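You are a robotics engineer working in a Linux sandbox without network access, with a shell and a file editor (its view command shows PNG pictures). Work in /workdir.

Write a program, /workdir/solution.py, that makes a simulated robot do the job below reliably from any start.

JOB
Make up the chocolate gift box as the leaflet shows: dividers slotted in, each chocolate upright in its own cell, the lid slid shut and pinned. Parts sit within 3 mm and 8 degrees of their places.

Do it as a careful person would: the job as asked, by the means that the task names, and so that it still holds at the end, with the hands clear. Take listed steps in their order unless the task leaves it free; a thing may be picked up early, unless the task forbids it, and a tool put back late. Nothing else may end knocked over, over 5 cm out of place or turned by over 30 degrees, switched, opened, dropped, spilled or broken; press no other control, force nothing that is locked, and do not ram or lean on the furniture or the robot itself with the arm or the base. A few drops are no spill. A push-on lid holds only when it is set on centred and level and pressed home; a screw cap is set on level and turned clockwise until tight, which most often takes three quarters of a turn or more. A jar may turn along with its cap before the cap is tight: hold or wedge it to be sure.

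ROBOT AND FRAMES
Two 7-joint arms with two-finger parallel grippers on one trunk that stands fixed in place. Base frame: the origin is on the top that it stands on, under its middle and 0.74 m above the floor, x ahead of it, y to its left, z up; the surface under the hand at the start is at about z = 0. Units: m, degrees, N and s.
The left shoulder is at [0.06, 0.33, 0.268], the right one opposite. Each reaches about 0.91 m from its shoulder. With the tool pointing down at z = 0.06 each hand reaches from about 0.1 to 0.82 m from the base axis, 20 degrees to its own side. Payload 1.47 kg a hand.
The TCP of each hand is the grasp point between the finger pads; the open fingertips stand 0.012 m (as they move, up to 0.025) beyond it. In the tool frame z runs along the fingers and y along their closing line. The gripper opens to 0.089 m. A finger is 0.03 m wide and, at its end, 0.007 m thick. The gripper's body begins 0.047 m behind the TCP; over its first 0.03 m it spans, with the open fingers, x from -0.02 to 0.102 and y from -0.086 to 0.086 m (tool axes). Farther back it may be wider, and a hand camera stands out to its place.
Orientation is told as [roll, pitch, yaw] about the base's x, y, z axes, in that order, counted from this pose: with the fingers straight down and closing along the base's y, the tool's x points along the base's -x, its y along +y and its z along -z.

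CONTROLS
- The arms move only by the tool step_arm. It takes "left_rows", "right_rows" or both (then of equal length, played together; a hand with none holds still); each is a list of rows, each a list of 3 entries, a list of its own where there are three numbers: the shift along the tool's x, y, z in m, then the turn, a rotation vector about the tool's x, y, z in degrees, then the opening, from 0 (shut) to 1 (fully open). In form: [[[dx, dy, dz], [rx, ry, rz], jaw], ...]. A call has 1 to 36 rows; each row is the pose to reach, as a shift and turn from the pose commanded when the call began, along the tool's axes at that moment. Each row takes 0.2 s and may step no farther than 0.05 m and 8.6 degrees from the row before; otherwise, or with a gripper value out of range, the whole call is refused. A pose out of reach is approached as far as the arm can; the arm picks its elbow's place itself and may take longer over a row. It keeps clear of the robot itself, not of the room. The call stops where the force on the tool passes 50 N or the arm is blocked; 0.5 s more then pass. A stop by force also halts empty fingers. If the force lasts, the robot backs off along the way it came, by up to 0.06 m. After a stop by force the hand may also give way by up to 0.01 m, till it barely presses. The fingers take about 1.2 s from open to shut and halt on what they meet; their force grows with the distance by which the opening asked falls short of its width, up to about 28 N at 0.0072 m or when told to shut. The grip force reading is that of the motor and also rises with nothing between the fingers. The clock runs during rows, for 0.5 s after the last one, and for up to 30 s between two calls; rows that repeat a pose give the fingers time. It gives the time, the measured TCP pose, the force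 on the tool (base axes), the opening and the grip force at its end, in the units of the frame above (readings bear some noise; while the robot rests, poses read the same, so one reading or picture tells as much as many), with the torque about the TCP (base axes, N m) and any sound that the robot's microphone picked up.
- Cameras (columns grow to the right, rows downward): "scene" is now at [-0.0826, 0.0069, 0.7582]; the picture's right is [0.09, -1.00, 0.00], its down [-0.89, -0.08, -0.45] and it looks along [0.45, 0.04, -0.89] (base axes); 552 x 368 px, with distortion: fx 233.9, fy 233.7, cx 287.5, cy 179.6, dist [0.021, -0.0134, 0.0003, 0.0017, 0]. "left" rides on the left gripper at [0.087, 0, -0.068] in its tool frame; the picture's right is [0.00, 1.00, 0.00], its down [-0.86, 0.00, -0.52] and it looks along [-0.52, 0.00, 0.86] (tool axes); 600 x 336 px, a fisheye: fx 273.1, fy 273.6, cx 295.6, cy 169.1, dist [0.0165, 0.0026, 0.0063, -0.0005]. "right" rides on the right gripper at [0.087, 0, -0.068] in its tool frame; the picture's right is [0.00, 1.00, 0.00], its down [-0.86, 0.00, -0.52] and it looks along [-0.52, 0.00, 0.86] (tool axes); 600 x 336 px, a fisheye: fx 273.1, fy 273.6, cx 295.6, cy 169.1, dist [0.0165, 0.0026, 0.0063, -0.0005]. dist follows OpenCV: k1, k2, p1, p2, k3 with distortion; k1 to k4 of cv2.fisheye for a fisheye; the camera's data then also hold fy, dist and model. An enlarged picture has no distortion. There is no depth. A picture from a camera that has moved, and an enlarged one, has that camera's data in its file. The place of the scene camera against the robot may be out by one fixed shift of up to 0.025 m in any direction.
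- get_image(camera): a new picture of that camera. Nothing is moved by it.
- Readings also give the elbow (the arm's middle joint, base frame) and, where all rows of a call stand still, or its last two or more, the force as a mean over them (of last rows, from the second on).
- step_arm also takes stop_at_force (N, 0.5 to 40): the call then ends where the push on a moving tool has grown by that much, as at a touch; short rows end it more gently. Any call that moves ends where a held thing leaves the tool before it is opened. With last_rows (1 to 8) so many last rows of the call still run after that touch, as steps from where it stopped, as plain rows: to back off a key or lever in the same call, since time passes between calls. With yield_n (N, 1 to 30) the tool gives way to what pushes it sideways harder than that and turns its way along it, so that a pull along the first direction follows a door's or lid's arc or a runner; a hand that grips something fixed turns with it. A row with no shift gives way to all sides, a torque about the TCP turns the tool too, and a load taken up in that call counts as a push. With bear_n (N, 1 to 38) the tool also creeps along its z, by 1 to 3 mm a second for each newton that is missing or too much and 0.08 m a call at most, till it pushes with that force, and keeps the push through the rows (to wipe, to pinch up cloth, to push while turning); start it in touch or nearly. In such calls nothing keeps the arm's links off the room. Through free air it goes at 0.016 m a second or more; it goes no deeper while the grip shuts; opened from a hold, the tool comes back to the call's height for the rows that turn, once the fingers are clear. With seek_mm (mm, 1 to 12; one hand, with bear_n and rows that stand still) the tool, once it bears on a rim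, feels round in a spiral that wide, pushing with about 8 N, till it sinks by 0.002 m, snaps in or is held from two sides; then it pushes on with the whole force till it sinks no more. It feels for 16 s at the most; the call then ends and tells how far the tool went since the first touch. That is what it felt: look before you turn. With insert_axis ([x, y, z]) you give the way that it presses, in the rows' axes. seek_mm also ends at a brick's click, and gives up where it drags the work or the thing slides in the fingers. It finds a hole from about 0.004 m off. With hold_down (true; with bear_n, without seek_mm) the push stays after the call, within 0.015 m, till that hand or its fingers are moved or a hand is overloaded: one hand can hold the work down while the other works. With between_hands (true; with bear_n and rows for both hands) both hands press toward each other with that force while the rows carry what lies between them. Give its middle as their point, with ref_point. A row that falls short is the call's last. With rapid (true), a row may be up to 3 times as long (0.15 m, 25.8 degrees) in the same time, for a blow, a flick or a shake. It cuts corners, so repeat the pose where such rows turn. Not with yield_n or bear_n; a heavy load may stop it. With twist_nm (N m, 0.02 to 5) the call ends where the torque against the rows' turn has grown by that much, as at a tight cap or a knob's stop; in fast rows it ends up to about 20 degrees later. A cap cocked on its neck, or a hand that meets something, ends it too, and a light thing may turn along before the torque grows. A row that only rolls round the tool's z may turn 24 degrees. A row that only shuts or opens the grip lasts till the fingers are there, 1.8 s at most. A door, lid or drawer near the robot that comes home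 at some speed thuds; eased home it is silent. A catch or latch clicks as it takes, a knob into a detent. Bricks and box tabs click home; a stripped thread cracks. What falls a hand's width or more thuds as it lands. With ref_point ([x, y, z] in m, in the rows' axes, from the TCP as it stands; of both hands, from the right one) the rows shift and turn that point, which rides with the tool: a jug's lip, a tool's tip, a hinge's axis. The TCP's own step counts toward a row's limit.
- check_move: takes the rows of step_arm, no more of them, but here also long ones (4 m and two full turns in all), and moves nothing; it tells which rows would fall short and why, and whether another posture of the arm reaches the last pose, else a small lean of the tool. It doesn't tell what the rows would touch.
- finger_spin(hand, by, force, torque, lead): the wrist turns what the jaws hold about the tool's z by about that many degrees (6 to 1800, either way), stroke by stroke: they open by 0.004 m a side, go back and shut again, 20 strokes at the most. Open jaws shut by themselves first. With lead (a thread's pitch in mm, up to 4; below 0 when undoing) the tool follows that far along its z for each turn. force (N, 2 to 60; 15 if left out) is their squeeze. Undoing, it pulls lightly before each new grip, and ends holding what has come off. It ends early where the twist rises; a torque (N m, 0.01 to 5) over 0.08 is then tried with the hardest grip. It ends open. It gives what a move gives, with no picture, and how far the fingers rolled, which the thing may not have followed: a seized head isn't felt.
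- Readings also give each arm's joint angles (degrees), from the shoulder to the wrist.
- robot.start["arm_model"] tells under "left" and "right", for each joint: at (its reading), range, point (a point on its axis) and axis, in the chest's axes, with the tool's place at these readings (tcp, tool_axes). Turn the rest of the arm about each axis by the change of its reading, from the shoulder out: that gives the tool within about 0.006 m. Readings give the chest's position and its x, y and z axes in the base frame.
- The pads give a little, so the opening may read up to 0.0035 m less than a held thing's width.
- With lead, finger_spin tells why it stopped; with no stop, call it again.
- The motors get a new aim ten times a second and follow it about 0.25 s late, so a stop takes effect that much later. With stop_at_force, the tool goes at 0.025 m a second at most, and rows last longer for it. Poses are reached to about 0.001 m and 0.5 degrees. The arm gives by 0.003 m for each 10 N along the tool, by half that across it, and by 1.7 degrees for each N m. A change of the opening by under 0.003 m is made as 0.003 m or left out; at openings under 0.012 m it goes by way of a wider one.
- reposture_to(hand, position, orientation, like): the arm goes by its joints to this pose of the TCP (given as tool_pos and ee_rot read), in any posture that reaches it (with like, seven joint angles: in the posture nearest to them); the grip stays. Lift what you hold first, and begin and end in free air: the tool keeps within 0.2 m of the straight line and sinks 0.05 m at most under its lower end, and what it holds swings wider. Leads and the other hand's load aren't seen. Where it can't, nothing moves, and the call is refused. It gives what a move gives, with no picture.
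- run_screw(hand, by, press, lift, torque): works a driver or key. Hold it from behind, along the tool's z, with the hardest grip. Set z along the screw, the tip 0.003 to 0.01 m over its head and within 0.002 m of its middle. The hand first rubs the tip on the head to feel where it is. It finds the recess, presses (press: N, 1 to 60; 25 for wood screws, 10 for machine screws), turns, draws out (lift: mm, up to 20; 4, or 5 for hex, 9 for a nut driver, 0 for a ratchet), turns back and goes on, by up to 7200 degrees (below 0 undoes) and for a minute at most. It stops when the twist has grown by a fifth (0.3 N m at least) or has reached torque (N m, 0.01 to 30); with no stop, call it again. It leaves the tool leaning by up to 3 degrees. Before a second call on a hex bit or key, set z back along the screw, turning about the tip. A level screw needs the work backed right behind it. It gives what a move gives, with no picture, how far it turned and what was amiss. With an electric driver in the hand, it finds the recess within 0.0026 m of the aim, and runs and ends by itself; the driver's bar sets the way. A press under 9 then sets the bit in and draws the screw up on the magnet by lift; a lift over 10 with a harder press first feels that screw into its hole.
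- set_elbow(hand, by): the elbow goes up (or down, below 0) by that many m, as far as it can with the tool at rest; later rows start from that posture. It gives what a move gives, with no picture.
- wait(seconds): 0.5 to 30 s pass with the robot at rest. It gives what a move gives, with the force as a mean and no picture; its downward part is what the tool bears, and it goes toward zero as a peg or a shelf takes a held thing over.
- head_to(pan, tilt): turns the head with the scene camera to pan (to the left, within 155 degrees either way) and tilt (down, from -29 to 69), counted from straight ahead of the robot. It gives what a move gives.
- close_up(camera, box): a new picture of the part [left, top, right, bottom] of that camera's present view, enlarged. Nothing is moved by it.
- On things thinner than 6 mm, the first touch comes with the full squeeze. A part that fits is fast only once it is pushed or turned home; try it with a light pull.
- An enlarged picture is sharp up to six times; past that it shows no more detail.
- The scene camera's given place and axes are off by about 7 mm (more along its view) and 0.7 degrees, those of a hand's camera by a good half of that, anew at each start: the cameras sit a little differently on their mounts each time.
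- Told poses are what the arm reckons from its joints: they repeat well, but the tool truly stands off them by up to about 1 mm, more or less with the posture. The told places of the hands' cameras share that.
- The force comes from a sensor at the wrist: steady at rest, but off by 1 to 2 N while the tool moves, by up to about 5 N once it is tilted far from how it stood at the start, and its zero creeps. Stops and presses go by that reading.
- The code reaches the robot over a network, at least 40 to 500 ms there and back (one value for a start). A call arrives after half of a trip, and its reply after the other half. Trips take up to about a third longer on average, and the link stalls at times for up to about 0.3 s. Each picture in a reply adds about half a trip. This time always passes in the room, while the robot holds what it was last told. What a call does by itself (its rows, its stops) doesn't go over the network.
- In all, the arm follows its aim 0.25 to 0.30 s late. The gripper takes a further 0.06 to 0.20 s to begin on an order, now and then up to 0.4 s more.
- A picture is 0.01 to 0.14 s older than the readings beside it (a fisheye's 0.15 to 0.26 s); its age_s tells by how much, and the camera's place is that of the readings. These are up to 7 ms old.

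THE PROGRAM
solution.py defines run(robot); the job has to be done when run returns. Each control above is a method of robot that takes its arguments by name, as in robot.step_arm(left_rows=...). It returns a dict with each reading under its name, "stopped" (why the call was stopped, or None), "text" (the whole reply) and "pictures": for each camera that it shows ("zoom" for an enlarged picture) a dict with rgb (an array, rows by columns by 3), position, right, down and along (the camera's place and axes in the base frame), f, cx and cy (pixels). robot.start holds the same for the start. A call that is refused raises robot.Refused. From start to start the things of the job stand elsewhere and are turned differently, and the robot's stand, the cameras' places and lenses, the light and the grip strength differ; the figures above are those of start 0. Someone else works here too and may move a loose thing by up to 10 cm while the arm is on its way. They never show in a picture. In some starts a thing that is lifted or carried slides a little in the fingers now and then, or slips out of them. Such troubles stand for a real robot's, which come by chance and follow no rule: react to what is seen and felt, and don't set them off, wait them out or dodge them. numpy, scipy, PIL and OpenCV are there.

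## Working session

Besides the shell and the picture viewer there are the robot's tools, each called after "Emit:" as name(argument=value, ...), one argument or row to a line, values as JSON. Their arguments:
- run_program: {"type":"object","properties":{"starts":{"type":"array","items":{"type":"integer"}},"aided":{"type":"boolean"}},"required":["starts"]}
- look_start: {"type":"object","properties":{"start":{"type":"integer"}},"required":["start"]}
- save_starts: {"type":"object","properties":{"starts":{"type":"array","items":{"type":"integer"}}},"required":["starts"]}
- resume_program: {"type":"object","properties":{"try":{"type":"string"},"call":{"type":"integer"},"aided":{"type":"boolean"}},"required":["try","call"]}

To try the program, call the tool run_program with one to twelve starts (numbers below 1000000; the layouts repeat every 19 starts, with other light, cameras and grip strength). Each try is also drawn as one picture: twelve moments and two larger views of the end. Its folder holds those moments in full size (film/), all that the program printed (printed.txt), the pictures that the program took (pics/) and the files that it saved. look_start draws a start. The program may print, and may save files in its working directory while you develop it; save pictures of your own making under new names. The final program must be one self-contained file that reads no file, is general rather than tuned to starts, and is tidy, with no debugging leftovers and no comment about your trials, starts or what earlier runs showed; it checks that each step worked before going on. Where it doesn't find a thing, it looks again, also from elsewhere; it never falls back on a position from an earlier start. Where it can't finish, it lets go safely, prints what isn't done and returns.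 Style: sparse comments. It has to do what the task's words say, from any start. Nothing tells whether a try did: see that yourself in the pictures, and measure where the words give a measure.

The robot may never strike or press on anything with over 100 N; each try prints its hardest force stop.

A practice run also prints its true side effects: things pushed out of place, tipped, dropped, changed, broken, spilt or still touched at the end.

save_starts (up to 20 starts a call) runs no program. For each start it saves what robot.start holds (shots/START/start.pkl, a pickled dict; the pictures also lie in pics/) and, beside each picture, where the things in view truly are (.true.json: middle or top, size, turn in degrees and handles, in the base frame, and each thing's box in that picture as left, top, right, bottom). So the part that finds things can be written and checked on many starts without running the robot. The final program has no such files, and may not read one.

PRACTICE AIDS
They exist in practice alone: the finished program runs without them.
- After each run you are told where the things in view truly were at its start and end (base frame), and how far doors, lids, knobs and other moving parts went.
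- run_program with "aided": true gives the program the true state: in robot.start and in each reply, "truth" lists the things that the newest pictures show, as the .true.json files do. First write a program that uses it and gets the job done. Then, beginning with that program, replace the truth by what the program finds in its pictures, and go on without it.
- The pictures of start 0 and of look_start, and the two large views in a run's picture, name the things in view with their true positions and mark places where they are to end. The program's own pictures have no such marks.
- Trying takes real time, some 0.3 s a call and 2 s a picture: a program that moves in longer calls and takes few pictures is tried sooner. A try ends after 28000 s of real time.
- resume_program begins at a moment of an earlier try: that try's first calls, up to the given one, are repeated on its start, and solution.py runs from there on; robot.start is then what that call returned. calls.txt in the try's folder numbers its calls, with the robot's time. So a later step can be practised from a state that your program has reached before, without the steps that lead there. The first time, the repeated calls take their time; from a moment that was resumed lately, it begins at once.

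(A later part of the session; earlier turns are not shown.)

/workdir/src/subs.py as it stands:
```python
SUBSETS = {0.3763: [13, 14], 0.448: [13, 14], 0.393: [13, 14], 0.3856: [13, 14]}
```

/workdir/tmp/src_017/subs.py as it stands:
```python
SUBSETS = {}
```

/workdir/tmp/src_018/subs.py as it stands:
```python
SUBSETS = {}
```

```bash
cd /workdir && ls src && wc -l src/*.py && cat build.sh subs.py ed.py
```

```text
10_head.py
15_shapes.py
17_things.py
20_arm.py
30_vision.py
35_round.py
37_boards.py
40_plan.py
50_find.py
60_handle.py
70_job.py
base0.py
dbg0.py
e1.py
e10.py
e11.py
e2.py
e3.py
e4.py
e5.py
e6.py
e7.py
e8.py
e9.py
subs.py
   129 src/10_head.py
   142 src/15_shapes.py
    94 src/17_things.py
   185 src/20_arm.py
   187 src/30_vision.py
    93 src/35_round.py
    82 src/37_boards.py
   212 src/40_plan.py
   194 src/50_find.py
   181 src/60_handle.py
   380 src/70_job.py
    30 src/base0.py
    39 src/dbg0.py
    27 src/e1.py
    23 src/e10.py
    28 src/e11.py
    39 src/e2.py
    32 src/e3.py
    17 src/e4.py
    27 src/e5.py
     8 src/e6.py
    13 src/e7.py
    20 src/e8.py
    11 src/e9.py
     1 src/subs.py
  2194 total
#!/bin/bash
# build.sh [exp.py ...]: concatenates the parts (and experiment overrides) into solution.py
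cd /workdir; : > solution.py; first=1
for f in src/[0-9][0-9]_*.py "$@"; do [ $first = 1 ] || printf '\n\n' >> solution.py; first=0; cat $f >> solution.py; done
python3 -m py_compile solution.py && wc -l solution.py
cat src/[0-9][0-9]_*.py > lib.py
# subs.py start:steps ... -> src/subs.py (which steps to run on which start) and build
import sys,pickle,os
d={round(pickle.load(open(f"shots/{a.split(':')[0]}/start.pkl",'rb'))['left_tool_pos'][0],4):eval('['+a.split(':')[1]+']') for a in sys.argv[1:]}
open('src/subs.py','w').write(f'SUBSETS = {d}\n'); os.system('./build.sh src/dbg0.py src/subs.py src/e9.py')
def sub(f,*pairs):
    f='/workdir/src/'+f; s=open(f).read()
    for a,b in zip(pairs[::2],pairs[1::2]):
        assert s.count(a)==1,(s.count(a),a); s=s.replace(a,b)
    open(f,'w').write(s)
def span(f,a,b,new):
    f='/workdir/src/'+f; s=open(f).read(); i=s.index(a); j=s.index(b,i) if b else len(s); open(f,'w').write(s[:i]+new+s[j:])
```

```bash
cd /workdir && cat src/10_head.py src/15_shapes.py src/17_things.py src/20_arm.py
```

```text
"""Makes up the chocolate gift box: dividers, nine chocolates, sliding lid and lock pin.

Lengths are in metres and angles in degrees; a pose is a 4 x 4 matrix.
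"""
import contextlib
import functools
import itertools
import math

import cv2
import numpy as np
from scipy import ndimage
from scipy.optimize import least_squares
from scipy.spatial.transform import Rotation

MM = 0.001
X, Y, Z = np.eye(3)


class Setback(Exception):
    """A step did not work; it may be tried again."""


class NoWay(Setback):
    """A hand cannot get to where it is wanted."""


# ---------------------------------------------------------------- geometry

def unit(v):
    v = np.asarray(v, float)
    return v / np.maximum(np.linalg.norm(v, axis=-1, keepdims=True), 1e-12)


def norm(v):
    return np.linalg.norm(v, axis=-1)


def wrap(angle, period=360):
    return (angle + period / 2) % period - period / 2


def heading(v):
    return np.degrees(np.arctan2(v[..., 1], v[..., 0]))


def toward(angle):
    return np.array([math.cos(math.radians(angle)), math.sin(math.radians(angle)), 0.0])


def angle_between(a, b):
    return math.degrees(math.acos(np.clip(unit(a) @ unit(b), -1, 1)))


def rot(vector):
    return Rotation.from_rotvec(vector, degrees=True).as_matrix()


def rotvec(matrix):
    return Rotation.from_matrix(matrix).as_rotvec(degrees=True)


def upright_along(axis):
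    """Axes whose z is the given one."""
    return rot(angle_between(Z, axis) * toward(heading(axis) + 90))


def pose(position=(0, 0, 0), axes=None):
    T = np.eye(4)
    T[:3, 3] = position
    if axes is not None:
        T[:3, :3] = axes
    return T


def flat_pose(x, y, yaw, z=0.0):
    return pose((x, y, z), rot(yaw * Z))


def inv(T):
    return pose(-T[:3, :3].T @ T[:3, 3], T[:3, :3].T)


def apply(T, points):
    return np.asarray(points) @ T[:3, :3].T + T[:3, 3]


def shifted(T, by):
    return pose(by) @ T


def turned(T, vector, about):
    return pose(about) @ pose(axes=rot(vector)) @ pose(-np.asarray(about)) @ T


def nudged(T, delta):
    """T moved by a shift and a rotation vector, both in its own axes."""
    return T @ pose(delta[:3], rot(delta[3:6]))


def offset(A, B):
    D = inv(A) @ B
    return np.r_[D[:3, 3], rotvec(D[:3, :3])]


def between(A, B, step=0.04, turn=8.0):
    """Poses on the straight way from A (left out) to B."""
    d = offset(A, B)
    n = max(1, math.ceil(norm(d[:3]) / step), math.ceil(norm(d[3:]) / turn))
    return [nudged(A, d * (k + 1) / n) for k in range(n)]


def tool_axes(yaw, lean=0.0):
    """Fingers down, the camera on the side opposite to heading yaw; a positive lean raises the camera."""
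    return rot(yaw * Z) @ rot(lean * Y) @ np.diag([-1.0, 1.0, -1.0])


def best_of(pairs):
    return max(pairs, key=lambda pair: pair[1])


def grid(xs=(0,), ys=(0,), zs=(0,)):
    """All points with these coordinates, given in mm."""
    return np.array(list(itertools.product(xs, ys, zs))) * MM


def block(xs, ys, zs):
    """An axis-parallel block as its low and high corner, from ranges in mm."""
    return np.array([sorted(xs), sorted(ys), sorted(zs)], float).T * MM
# ---------------------------------------------------------------- shapes

def blocked(points, eye, blocks):
    """Which of the points are hidden from the eye by one of the blocks."""
    sight = (eye - points)[:, None]
    sight = np.where(abs(sight) < 1e-9, 1e-9, sight)
    a = (blocks[:, 0] + 0.15 * MM - points[:, None]) / sight
    b = (blocks[:, 1] - 0.15 * MM - points[:, None]) / sight
    enter, leave = np.minimum(a, b).max(2), np.maximum(a, b).min(2)
    return ((leave > np.maximum(enter, 0)) & (enter < 1)).any(1)


class Solid:
    """A shape made of blocks, with points and directions along its edges."""

    def __init__(self, blocks, spacing=2.5 * MM):
        self.blocks = np.array(blocks)
        self.hulls = [np.array(list(itertools.product(*part.T))) for part in self.blocks]
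        points, directions = [], []
        for part, hull in zip(self.blocks, self.hulls):
            for along, u, v in ((X, Y, Z), (Y, Z, X), (Z, X, Y)):
                length = (part[1] - part[0]) @ along
                count = max(3, round(length / np.sum(spacing * along)))
                run = np.outer((np.arange(count) + 0.5) / count * length, along)
                edge = (hull[hull @ along == part[0] @ along][:, None] + run).reshape(-1, 3)
                around = edge[:, None, None] + 0.05 * MM * np.array([u + v, u - v, v - u, -u - v])[:, None]
                filled = ((around > self.blocks[:, 0]) & (around < self.blocks[:, 1])).all(3).any(2)
                points.append(edge[filled.sum(1) % 2 == 1])
                directions.append(np.tile(along, (len(points[-1]), 1)))
        self.points, self.directions = np.concatenate(points), np.concatenate(directions)

    def edges(self, eye):
        """Points and directions on the edges that the eye sees."""
        seen = ~blocked(self.points, eye, self.blocks)
        return self.points[seen], self.directions[seen]


class Lathe:
    """A shape that is round about its z axis, from pairs of height and radius in mm."""

    def __init__(self, *profile):
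        self.z, self.r = np.array(profile).T * MM
        circle = rot(np.arange(0, 360, 12)[:, None] * Z) @ X
        self.rings = self.r[:, None, None] * circle + self.z[:, None, None] * Z
        self.points = self.rings.reshape(-1, 3)
        self.hulls = np.split(self.points, len(circle) * (1 + np.flatnonzero(np.diff(self.z) == 0)))
        self.blocks = np.array([(hull.min(0), hull.max(0)) for hull in self.hulls]) * (0.85, 0.85, 1)
        self.radius = self.r.max()

    def extent(self, cosine):
        """How far the shape reaches in directions at this cosine to its axis."""
        cosine = np.clip(cosine, -1, 1)[..., None]
        return (self.z * cosine + self.r * np.sqrt(1 - cosine ** 2)).max(-1)

    def edges(self, eye):
        """Points and directions on the outline, and on the rim of a flat end that faces the eye."""
        camera = inv(pose(eye, upright_along(-eye)))

        def flat(points):
            local = apply(camera, points)
            return np.float32(local[:, :2] / local[:, 2:] * norm(eye) / MM)

        outlines = [hull[cv2.convexHull(flat(hull), returnPoints=False)[:, 0]] for hull in self.hulls]
        rims = [self.rings[k] for k, sign in ((0, -1), (-1, 1)) if self.r[k] > 8 * MM and sign * unit(eye - self.z[k] * Z)[2] > 0.2]
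        points, directions = [], []
        for loop in outlines + rims:
            sides = np.roll(loop, -1, 0) - loop
            run = np.r_[0, np.cumsum(norm(flat(loop + sides) - flat(loop)))]
            part, k = np.modf(np.interp(np.arange(0, run[-1] - 0.1, 1.2), run, np.arange(len(run))))
            k = k.astype(int)
            along = loop[k] + part[:, None] * sides[k]
            covers = [flat(other) for other in outlines if other is not loop and len(outlines) > 1]
            free = [all(cv2.pointPolygonTest(cover, p, False) < 0 for cover in covers) for p in flat(along)]
            points.append(along[free])
            directions.append(unit(sides[k][free]))
        return np.concatenate(points), np.concatenate(directions)


def box_shape():
    blocks = [block((-80, 80), (-75.5, 75.5), (0, 5.1)),
              block((-80, -73.2), (-75.5, 75.5), (41.6, 45.8)), block((-80, -76.5), (-75.5, 75.5), (36.9, 41.6))]
    for s in (-1, 1):
        blocks += [block((-80, 80), (s * 68.05, s * 75.5), (5.1, 36.9)),
                   block((s * 72.5, s * 80), (-68.05, 68.05), (5.1, 36.9)),
                   block((-76.5, 68), (s * 71.2, s * 75.5), (36.9, 41.6)),
                   block((68, 80), (s * 72.3, s * 75.5), (36.9, 41.6)),
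                   block((-73.2, 68), (s * 68.65, s * 75.5), (41.6, 45.8))]
        blocks += [block(xs, (s * 64.55, s * 68.05), (5.1, 36.9)) for xs in ((-72.5, -25.5), (-21.5, 21.5), (25.5, 72.5))]
        blocks += [block((s * 69.05, s * 72.5), ys, (5.1, 36.9)) for ys in ((-64.55, -24), (-20, 20), (24, 64.55))]
    return Solid(blocks)


class Board(Solid):
    """A divider with chamfered corners; its two notches open upward (up = 1) or downward (-1)."""

    def __init__(self, half, notch, up):
        self.half, self.notches_on_top = half * MM, [notch * MM] * (up > 0)
        top = 9.85
        spans = ((-half, -notch - 2.1), (2.1 - notch, notch - 2.1), (notch + 2.1, half))
        super().__init__([block((-half, half), (-1.5, 1.5), (0, -up * top))] + [block(xs, (-1.5, 1.5), (0, up * top)) for xs in spans])
        end = [(half - 1, -top), (half, 1 - top), (half, top - 1), (half - 1, top), (notch + 3.1, top), (notch + 2.1, top - 1),
               (notch + 2.1, -0.6), (notch - 2.1, -0.6), (notch - 2.1, top - 1), (notch - 3.1, top)]
        corners = np.array([(s * x, 0, up * z) for s in (1, -1) for x, z in end[::s]])[::up] * MM
        sides = np.roll(corners, -1, 0) - corners
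        faces = np.cross(Y, unit(sides))
        marks = []
        for corner, side, face, face_before in zip(corners, sides, faces, np.roll(faces, 1, 0)):
            marks += [(corner + y * Y, Y, face, face_before) for y in np.linspace(-0.8, 0.8, 5) * MM]
            marks += [(corner + run * unit(side) + s * 1.5 * MM * Y, unit(side), face, s * Y)
                      for s in (-1, 1) for run in np.arange(2 * MM, norm(side), 4 * MM)]
        self.marks = np.array(marks).swapaxes(0, 1)

    def edges(self, eye):
        points, directions, *faces = self.marks
        seen = (np.array(faces) * unit(eye - points)).sum(2).max(0) > 0
        seen &= ~blocked(points + 1.5 * MM * unit(eye - points), eye, self.blocks)
        return points[seen], directions[seen]


def fingertip(gap):
    """How far the fingertips stand beyond the TCP at this opening."""
    return math.sqrt(0.055 ** 2 - (gap / 2 - 0.0089) ** 2) - 0.03


def hand_blocks(gap):
    tip, g = fingertip(gap) / MM, gap / MM
    blocks = [block((-24, 24), (-46, 46), (-44, -77)), block((-34, 34), (-46, 46), (-77, -150)),
              block((-50, -30), (-18, 18), (-75, -110)), block((72, 103), (-14, 14), (-57, -92))]
    for s in (-1, 1):
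        blocks += [block((-15, 15), (s * g / 2, s * (g / 2 + 7)), (tip, tip - 42)),
                   block((-9, 9), (s * (g / 2 + 7), s * (g / 2 + 14)), (tip - 7.5, tip - 42)),
                   block((-14, 14), (s * g / 2, s * (g / 2 + 30)), (tip - 42, tip - 56)),
                   block((-9, 9), (s * 20, s * (49 + 0.38 * g)), (tip - 56, -77))]
    return np.array(blocks)


@functools.cache
def hand_points(gap):
    """Points on the outside of the fingers, and of the rest of the hand."""
    blocks = hand_blocks(gap)
    slim = blocks[:, 1, 2] > 0
    return Solid(blocks[slim], 7 * MM).points, Solid(blocks[~slim], 20 * MM).points[::2]
# ---------------------------------------------------------------- the things

# Hue, saturation and lightness, once the table has been made its usual blue.
COLOURS = {
    "table": ((-180, -90), (0.06, 9), (-9, 9)),
    "glass": ((-150, -131), (0.06, 9), (-9, 9)),
    "pale": ((-180, 180), (0, 0.075), (-0.45, 9)),
    "cream": ((35, 110), (0.065, 0.2), (-0.4, 9)),
    "red": ((-25, 14), (0.3, 9), (-9, 9)),
    "bark": ((-90, 60), (0.03, 0.35), (-9, -0.6)),
    "brown": ((14, 45), (0.12, 0.7), (-9, -0.1)),
    "wood": ((28, 57), (0.2, 0.75), (-9, 9)),
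    "tan": ((55, 88), (0.16, 0.5), (-9, 9)),
    "gold": ((63, 90), (0.5, 9), (-9, 9)),
    "green": ((90, 135), (0.22, 9), (-9, 9)),
}


class Kind:
    """A kind of thing. Its looks from above, at height z, are patches of colour that stand out from their rims."""

    def __init__(self, name, shape, z, *patches):
        self.name, self.shape, self.z, self.patches = name, shape, z * MM, patches
        self.colours = patches[0][0] if patches else None


class Thing:
    def __init__(self, kind, T):
        self.kind, self.shape, self.T = kind, kind.shape, T

    @property
    def middle(self):
        return apply(self.T, (self.shape.points.min(0) + self.shape.points.max(0)) / 2)

    @property
    def tilt(self):
        return angle_between(self.T[:3, 2], Z)


def patch(colours, xs, ys, rim=0, weight=1.0, band=999):
    return colours, block(xs, ys, (0, 0))[:, :2], rim * MM, weight, band * MM


# A chocolate's origin is this far above its foot, the pin's is in its head.
WAIST = 12 * MM


def chocolate(name, colours, *profile):
    return Kind(name, Lathe(*(np.array(profile) - (WAIST / MM, 0))), 16, patch(colours, (-12, 12), (-12, 12), 14))


def plain(name, colours, x, y, z):
    return Kind(name, Solid([block((-x, x), (-y, y), (0, z))]), z, patch(colours, (-x, x), (-y, y), 10))


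# The box's x points to the side where the lid goes in, its y to the back row.
FLOOR, LEDGE, PIN_X = 5.1 * MM, 36.9 * MM, 74.3 * MM
BOX = Kind("box", box_shape(), 44, patch("wood", (-80, 80), (-75.5, 75.5), 10, band=7))
BAR = Kind("lid's bar", Solid([block((68.75, 79.85), (-70.8, 70.8), (3, 18))]), 15)
LID = Kind("lid", Solid([*BAR.shape.blocks, block((-75.5, 79.85), (-71, 71), (0, 3))]), 15,
           patch("wood", (68.75, 79.85), (-71, 71), 8), patch("glass", (-75, 65), (-71, 71), 20, 0.3))
LONG = Kind("long divider", Board(71.95, 23.5, 1), 3, patch("tan", (-72, 72), (-10, 10), 6))
SHORT = Kind("short divider", Board(67.45, 22, -1), 3, patch("tan", (-67.5, 67.5), (-10, 10), 6))
PIN = Kind("pin", Lathe((-41, 0.6), (-36.8, 2.35), (-12.7, 2.35), (-12.7, 4.9), (-6.7, 4.9), (-6.7, 8.8), (1.2, 9),
                        (4.6, 7.6), (6.8, 5.2)), 12, patch("red", (-7, 7), (-7, 7), 7))
TOADSTOOL = chocolate("toadstool", "red", (0, 13.5), (1, 14), (13.4, 13.9), (19.1, 12.7), (24.7, 8.8), (27, 2.8))
MOSS = chocolate("moss", "green", (0, 10.2), (4.9, 13.8), (15.3, 14.1), (21.9, 11.6), (26, 4.5))
SNOWDROP = chocolate("snowdrop", "cream", (0, 14.1), (12.1, 14.1), (20.2, 9), (28, 1))
ACORN = chocolate("acorn", "gold brown bark", (0, 9.8), (3.5, 14.1), (12.2, 14.5), (20.4, 11.5), (25.8, 6.6), (29, 1.1))
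STUMP = chocolate("stump", "bark brown wood tan", (0, 14.6), (23.5, 12.9), (24, 12.4))
DIVIDERS = LONG, SHORT
SMALL = PIN, TOADSTOOL, MOSS, SNOWDROP, ACORN, STUMP
RACK = plain("rack", "tan", 45, 81, 15.6)
RACK_FULL = plain("rack with dividers", "tan", 76, 81, 29)
SLAB = plain("slab", "pale", 85, 85, 12)
HOLDER = Kind("pin holder", Lathe((0, 24), (34, 24)), 32, patch("tan", (-20, 20), (-20, 20), 14))
LEAFLET = Kind("leaflet", Solid([block((0.64 * z, 195), (-212, 212), (z, z + 10)) for z in range(0, 260, 10)], 1.0), 0,
               patch("pale cream", (0, 20), (-210, 210)), patch("table", (-20, 0), (-210, 210)),
               patch("table", (0, 20), (215, 240), weight=0.4), patch("table", (0, 20), (-215, -240), weight=0.4))
MAST = Kind("mast", Solid([block((-60, 81), (-30, 30), (62, 112)), block((-120, 25), (-25, 25), (0, 900))], 1.0), 0)
MAST_FOOT = Kind("mast foot", Lathe((0, 56), (62, 56)), 0)
ARM_BASE = Kind("arm base", Lathe((0, 57), (340, 57)), 0)
ARM_FOOT = Kind("arm foot", Lathe((0, 64), (12, 64)), 0)
KEEP_OUT = Kind("zone round an arm's base", Lathe((0, 80), (200, 80)), 0)

# How far above its foot the fingertips hold a chocolate.
HOLDS = {TOADSTOOL: 9.5 * MM, MOSS: 9.5 * MM, SNOWDROP: 8.5 * MM, ACORN: 6.5 * MM, STUMP: 12 * MM}
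DIVIDER_Z = FLOOR + 9.8 * MM
ROWS = {1: (TOADSTOOL, STUMP, SNOWDROP), 0: (SNOWDROP, ACORN, MOSS), -1: (MOSS, TOADSTOOL, STUMP)}
# The leaflet's steps: each part, and its place in the box's frame.
STEPS = [(LONG, flat_pose(0, y, 0, DIVIDER_Z)) for y in (0.022, -0.022)]
STEPS += [(SHORT, flat_pose(x, 0, 90, DIVIDER_Z)) for x in (-0.0235, 0.0235)]
STEPS += [(ROWS[j][i + 1], pose((0.047 * i, 0.044 * j, FLOOR + WAIST))) for j in ROWS for i in (-1, 1, 0)]
STEPS += [(LID, pose((0, 0, LEDGE))), (PIN, pose((PIN_X, 0, LEDGE + 30.7 * MM)))]
# ---------------------------------------------------------------- arms

FULL_OPENING = 0.0888
# Balls that cover an arm, from the shoulder to the camera.
BALL_RADII = np.array([60, 60, 55, 52, 60, 65, 65, 48, 45, 50, 50, 45, 42, 40, 50, 70, 40, 25]) * MM
WHOLE_ARM, UPPER_ARM, FOREARM, LOWER_ARM = slice(0, 18), slice(0, 4), slice(4, 9), slice(4, 14)
WRIST_AND_HAND, CAMERA = slice(9, 18), slice(17, 18)


def tool_pose(reply, side):
    axes = Rotation.from_euler("xyz", reply[f"{side}_ee_rot"], degrees=True).as_matrix() @ tool_axes(0)
    return pose(reply[f"{side}_tool_pos"], axes)


def camera_pose(picture):
    axes = np.array([picture[name] for name in ("right", "down", "along")]).T
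    return pose(picture["position"], rot(rotvec(axes)))


class Chain:
    """Kinematics of one arm, for many postures at once."""

    def __init__(self, start, side):
        model = start["arm_model"][side]
        chest = pose(start["chest position"], np.array(start["chest axes"]).T)
        self.at = np.array(model["at"])
        self.low, self.high = np.array(model["range"]).T
        self.points = apply(chest, model["point"])
        self.axes = unit(np.array(model["axis"]) @ chest[:3, :3].T)
        self.tool = chest @ pose(model["tcp"], rot(rotvec(np.array(model["tool_axes"]).T)))
        self.camera = inv(tool_pose(start, side)) @ camera_pose(start["pictures"][side])
        self.shoulder = self.points[0]
        self.sense = np.sign(self.axes[0, 2])

    def forward(self, q):
        """Tool poses, and a point and the axis of each joint."""
        q = np.atleast_2d(q)
        T = np.tile(np.eye(4), (len(q), 1, 1))
        points, axes = [], []
        for point, axis, angle in zip(self.points, self.axes, (q - self.at).T):
            points.append(T[:, :3, :3] @ point + T[:, :3, 3])
            axes.append(T[:, :3, :3] @ axis)
            joint = np.tile(np.eye(4), (len(q), 1, 1))
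            joint[:, :3, :3] = rot(angle[:, None] * axis)
            joint[:, :3, 3] = point - joint[:, :3, :3] @ point
            T = T @ joint
        return T @ self.tool, np.stack(points, 1), np.stack(axes, 1)

    def solve(self, goals, q, hold_swivel=False, rounds=8):
        """Postures near q for the goal poses, and whether they reach them."""
        goals = np.reshape(goals, (-1, 4, 4))
        q = np.array(np.broadcast_to(q, (len(goals), 7)), float)
        for k in range(rounds + 1):
            T, points, axes = self.forward(q)
            turn = np.radians(rotvec(goals[:, :3, :3] @ T[:, :3, :3].transpose(0, 2, 1)))
            miss = np.c_[goals[:, :3, 3] - T[:, :3, 3], 0.3 * turn]
            if k == rounds or abs(miss).max() < 2e-5:
                break
            J = np.concatenate([np.cross(axes, T[:, None, :3, 3] - points), 0.3 * axes], 2)
            if hold_swivel:
                J[:, 2] = 0
            step = J @ np.linalg.solve(J.transpose(0, 2, 1) @ J + 1e-4 * np.eye(6), miss[..., None])
            step = np.degrees(step[..., 0])
            q += step / np.maximum(1, abs(step).max(1, keepdims=True) / 25)
        return q, norm(miss) < 0.5 * MM

    def posture(self, goals, swivel=0.0):
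        """Elbow-up postures for the goal poses, with the third joint at swivel."""
        goals = np.reshape(goals, (-1, 4, 4))
        q = np.tile([0, 0, 0, 120, 0, 60, 0.0], (len(goals), 1))
        q[:, 2] = self.sense * np.asarray(swivel)
        q[:, 0] = self.sense * heading(goals[:, :3, 3] - 0.2 * goals[:, :3, 2] - self.shoulder) - q[:, 2]
        twist = Rotation.from_matrix(self.forward(q)[0][:, :3, :3].transpose(0, 2, 1) @ goals[:, :3, :3]).as_quat()
        q[:, 6] = self.sense * np.degrees(2 * np.arctan2(twist[:, 2], twist[:, 3]))
        q, reached = self.solve(goals, q, hold_swivel=True, rounds=20)
        q[:, 4::2] = wrap(q[:, 4::2])
        return q, reached

    def balls(self, q):
        """Tool poses, and the middles of the balls that cover the arm."""
        T, points, axes = self.forward(q)
        shoulder, elbow, wrist = points[:, 1], points[:, 3], points[:, 4]
        _, side, up, out, fore, cuff, _ = self.sense * axes.swapaxes(0, 1)
        upper = [shoulder, shoulder + 0.06 * side, shoulder + 0.06 * side + 0.1 * up, shoulder + 0.19 * up]
        lower = [elbow, elbow - 0.1 * out, elbow - 0.1 * out + 0.07 * fore, wrist - 0.18 * fore,
                 wrist - 0.08 * fore - 0.05 * cuff, wrist - 0.05 * cuff, wrist]
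        hand = [T[:, :3, 3] - back * T[:, :3, 2] for back in (0.245, 0.2, 0.155, 0.11, 0.06, 0.005)]
        return T, np.stack([*upper, *lower, *hand, T[:, :3, 3] + T[:, :3, :3] @ self.camera[:3, 3]], 1)

    def looking_at(self, target, distance, side, slant):
        """The tool pose at which the camera sees the target from a heading, at a slant from the vertical."""
        camera = pose(axes=tool_axes(side + 180, angle_between(self.camera[:3, 2], Z) - slant)) @ self.camera
        camera[:3, 3] = target - distance * camera[:3, 2]
        return camera @ inv(self.camera)

    def slack(self, q):
        """Degrees to the nearest joint limit; the elbow may fold nearly all the way."""
        return np.minimum(q - self.low, (self.high - q) * (1, 1, 1, 4, 1, 1, 1)).min(-1)


class Hand:
    """One arm with its gripper and camera."""

    def __init__(self, robot, side):
        self.robot, self.side = robot, side
        self.chain = Chain(robot.start, side)
        # How far the camera and the joints truly stand from their told places.
        self.mount, self.offsets = np.eye(4), np.zeros(7)
        self.calibrated, self.table_tint = False, None
        # What the hand holds, in the tool's frame, and the tool's pose when it took it.
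        self.load, self.taken_at = None, None
        self.read(robot.start)
        self.aim = self.T
        self.gap = self.opening
        self.trail = []

    def error(self, q):
        """What turns a told pose into the true one in this posture."""
        told, true = self.chain.forward([q, q + self.offsets])[0]
        return true @ inv(told)

    def read(self, reply):
        def value(name):
            return np.array(reply[f"{self.side}_{name}"], float)

        self.q = value("joint angles")
        self.T = self.error(self.q) @ tool_pose(reply, self.side)
        self.force, self.moment = value("wrist_force"), value("moment")
        self.opening, self.squeeze = float(value("opening")), float(value("grasp_force"))
        self.stopped = reply["stopped"] or ("out of reach" if f"{self.side} hand out of reach" in reply["text"] else None)
        if self.load and ("left the tool" in (self.stopped or "") or self.opening < self.gap + 0.7 * MM):
            name, self.load, self.aim = self.load.kind.name, None, self.T
            raise Setback(f"the {name} slipped out of the fingers")

    def rows(self, path):
        jaw = float(np.clip(self.gap / FULL_OPENING, 0, 1))
        return {f"{self.side}_rows": [[*offset(self.aim, T).reshape(2, 3).tolist(), jaw] for T in path]}

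    def can_reach(self, goal):
        return "fall short" not in self.robot.check_move(**self.rows(between(self.aim, goal, 0.02)))["text"]

    def move(self, *goals, step=0.04, turn=8.0, dwell=0, **options):
        """Straight moves through the goal poses; returns why they stopped, or None."""
        path = [self.aim]
        for goal in goals:
            path += between(path[-1], goal, step, turn)
        path = path[1:] + path[-1:] * dwell
        for first in range(0, len(path), 36):
            part = path[first:first + 36]
            self.read(self.robot.step_arm(**self.rows(part), **options))
            gave_way = "bear_n" in options or "yield_n" in options
            self.aim = self.T if self.stopped or gave_way else part[-1]
            if self.stopped:
                break
        return self.stopped

    def jaws(self, gap, dwell=1):
        self.gap = gap
        self.move(dwell=dwell)

    def rest(self, seconds=0.5):
        self.read(self.robot.wait(seconds=seconds))

    def swing(self, goal, q):
        """A move by the joints to the goal pose, in posture q."""
        told = inv(self.error(q)) @ goal
        angles = Rotation.from_matrix(told[:3, :3] @ tool_axes(0).T).as_euler("xyz", degrees=True)
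        self.read(self.robot.reposture_to(hand=self.side, position=told[:3, 3].tolist(),
                                          orientation=angles.tolist(), like=np.ravel(q).tolist()))
        self.aim = self.T if self.stopped else goal
        self.trail.append(q)
        return self.stopped

    def picture(self, direction=Z, spread=35.0):
        """An enlarged picture of all within spread degrees of a direction in the camera's axes."""
        lens = self.robot.start["pictures"][self.side]
        height, width = np.shape(lens["rgb"])[:2]
        middle = np.array([lens["cx"], lens["cy"]]) + lens["f"] * math.radians(angle_between(direction, Z)) * unit(direction[:2])
        half = np.array([max(50, lens["f"] * math.radians(spread)), 5])
        box = np.clip([middle - half, middle + half], 0, (width - 1, height - 1)).round().astype(int)
        return View(self, self.robot.close_up(camera=self.side, box=box.ravel().tolist())["pictures"]["zoom"])

    def picture_of(self, target, radius):
        direction = apply(inv(self.T @ self.chain.camera @ self.mount), target)
        return self.picture(direction, math.degrees(math.atan2(radius, norm(direction))))
```

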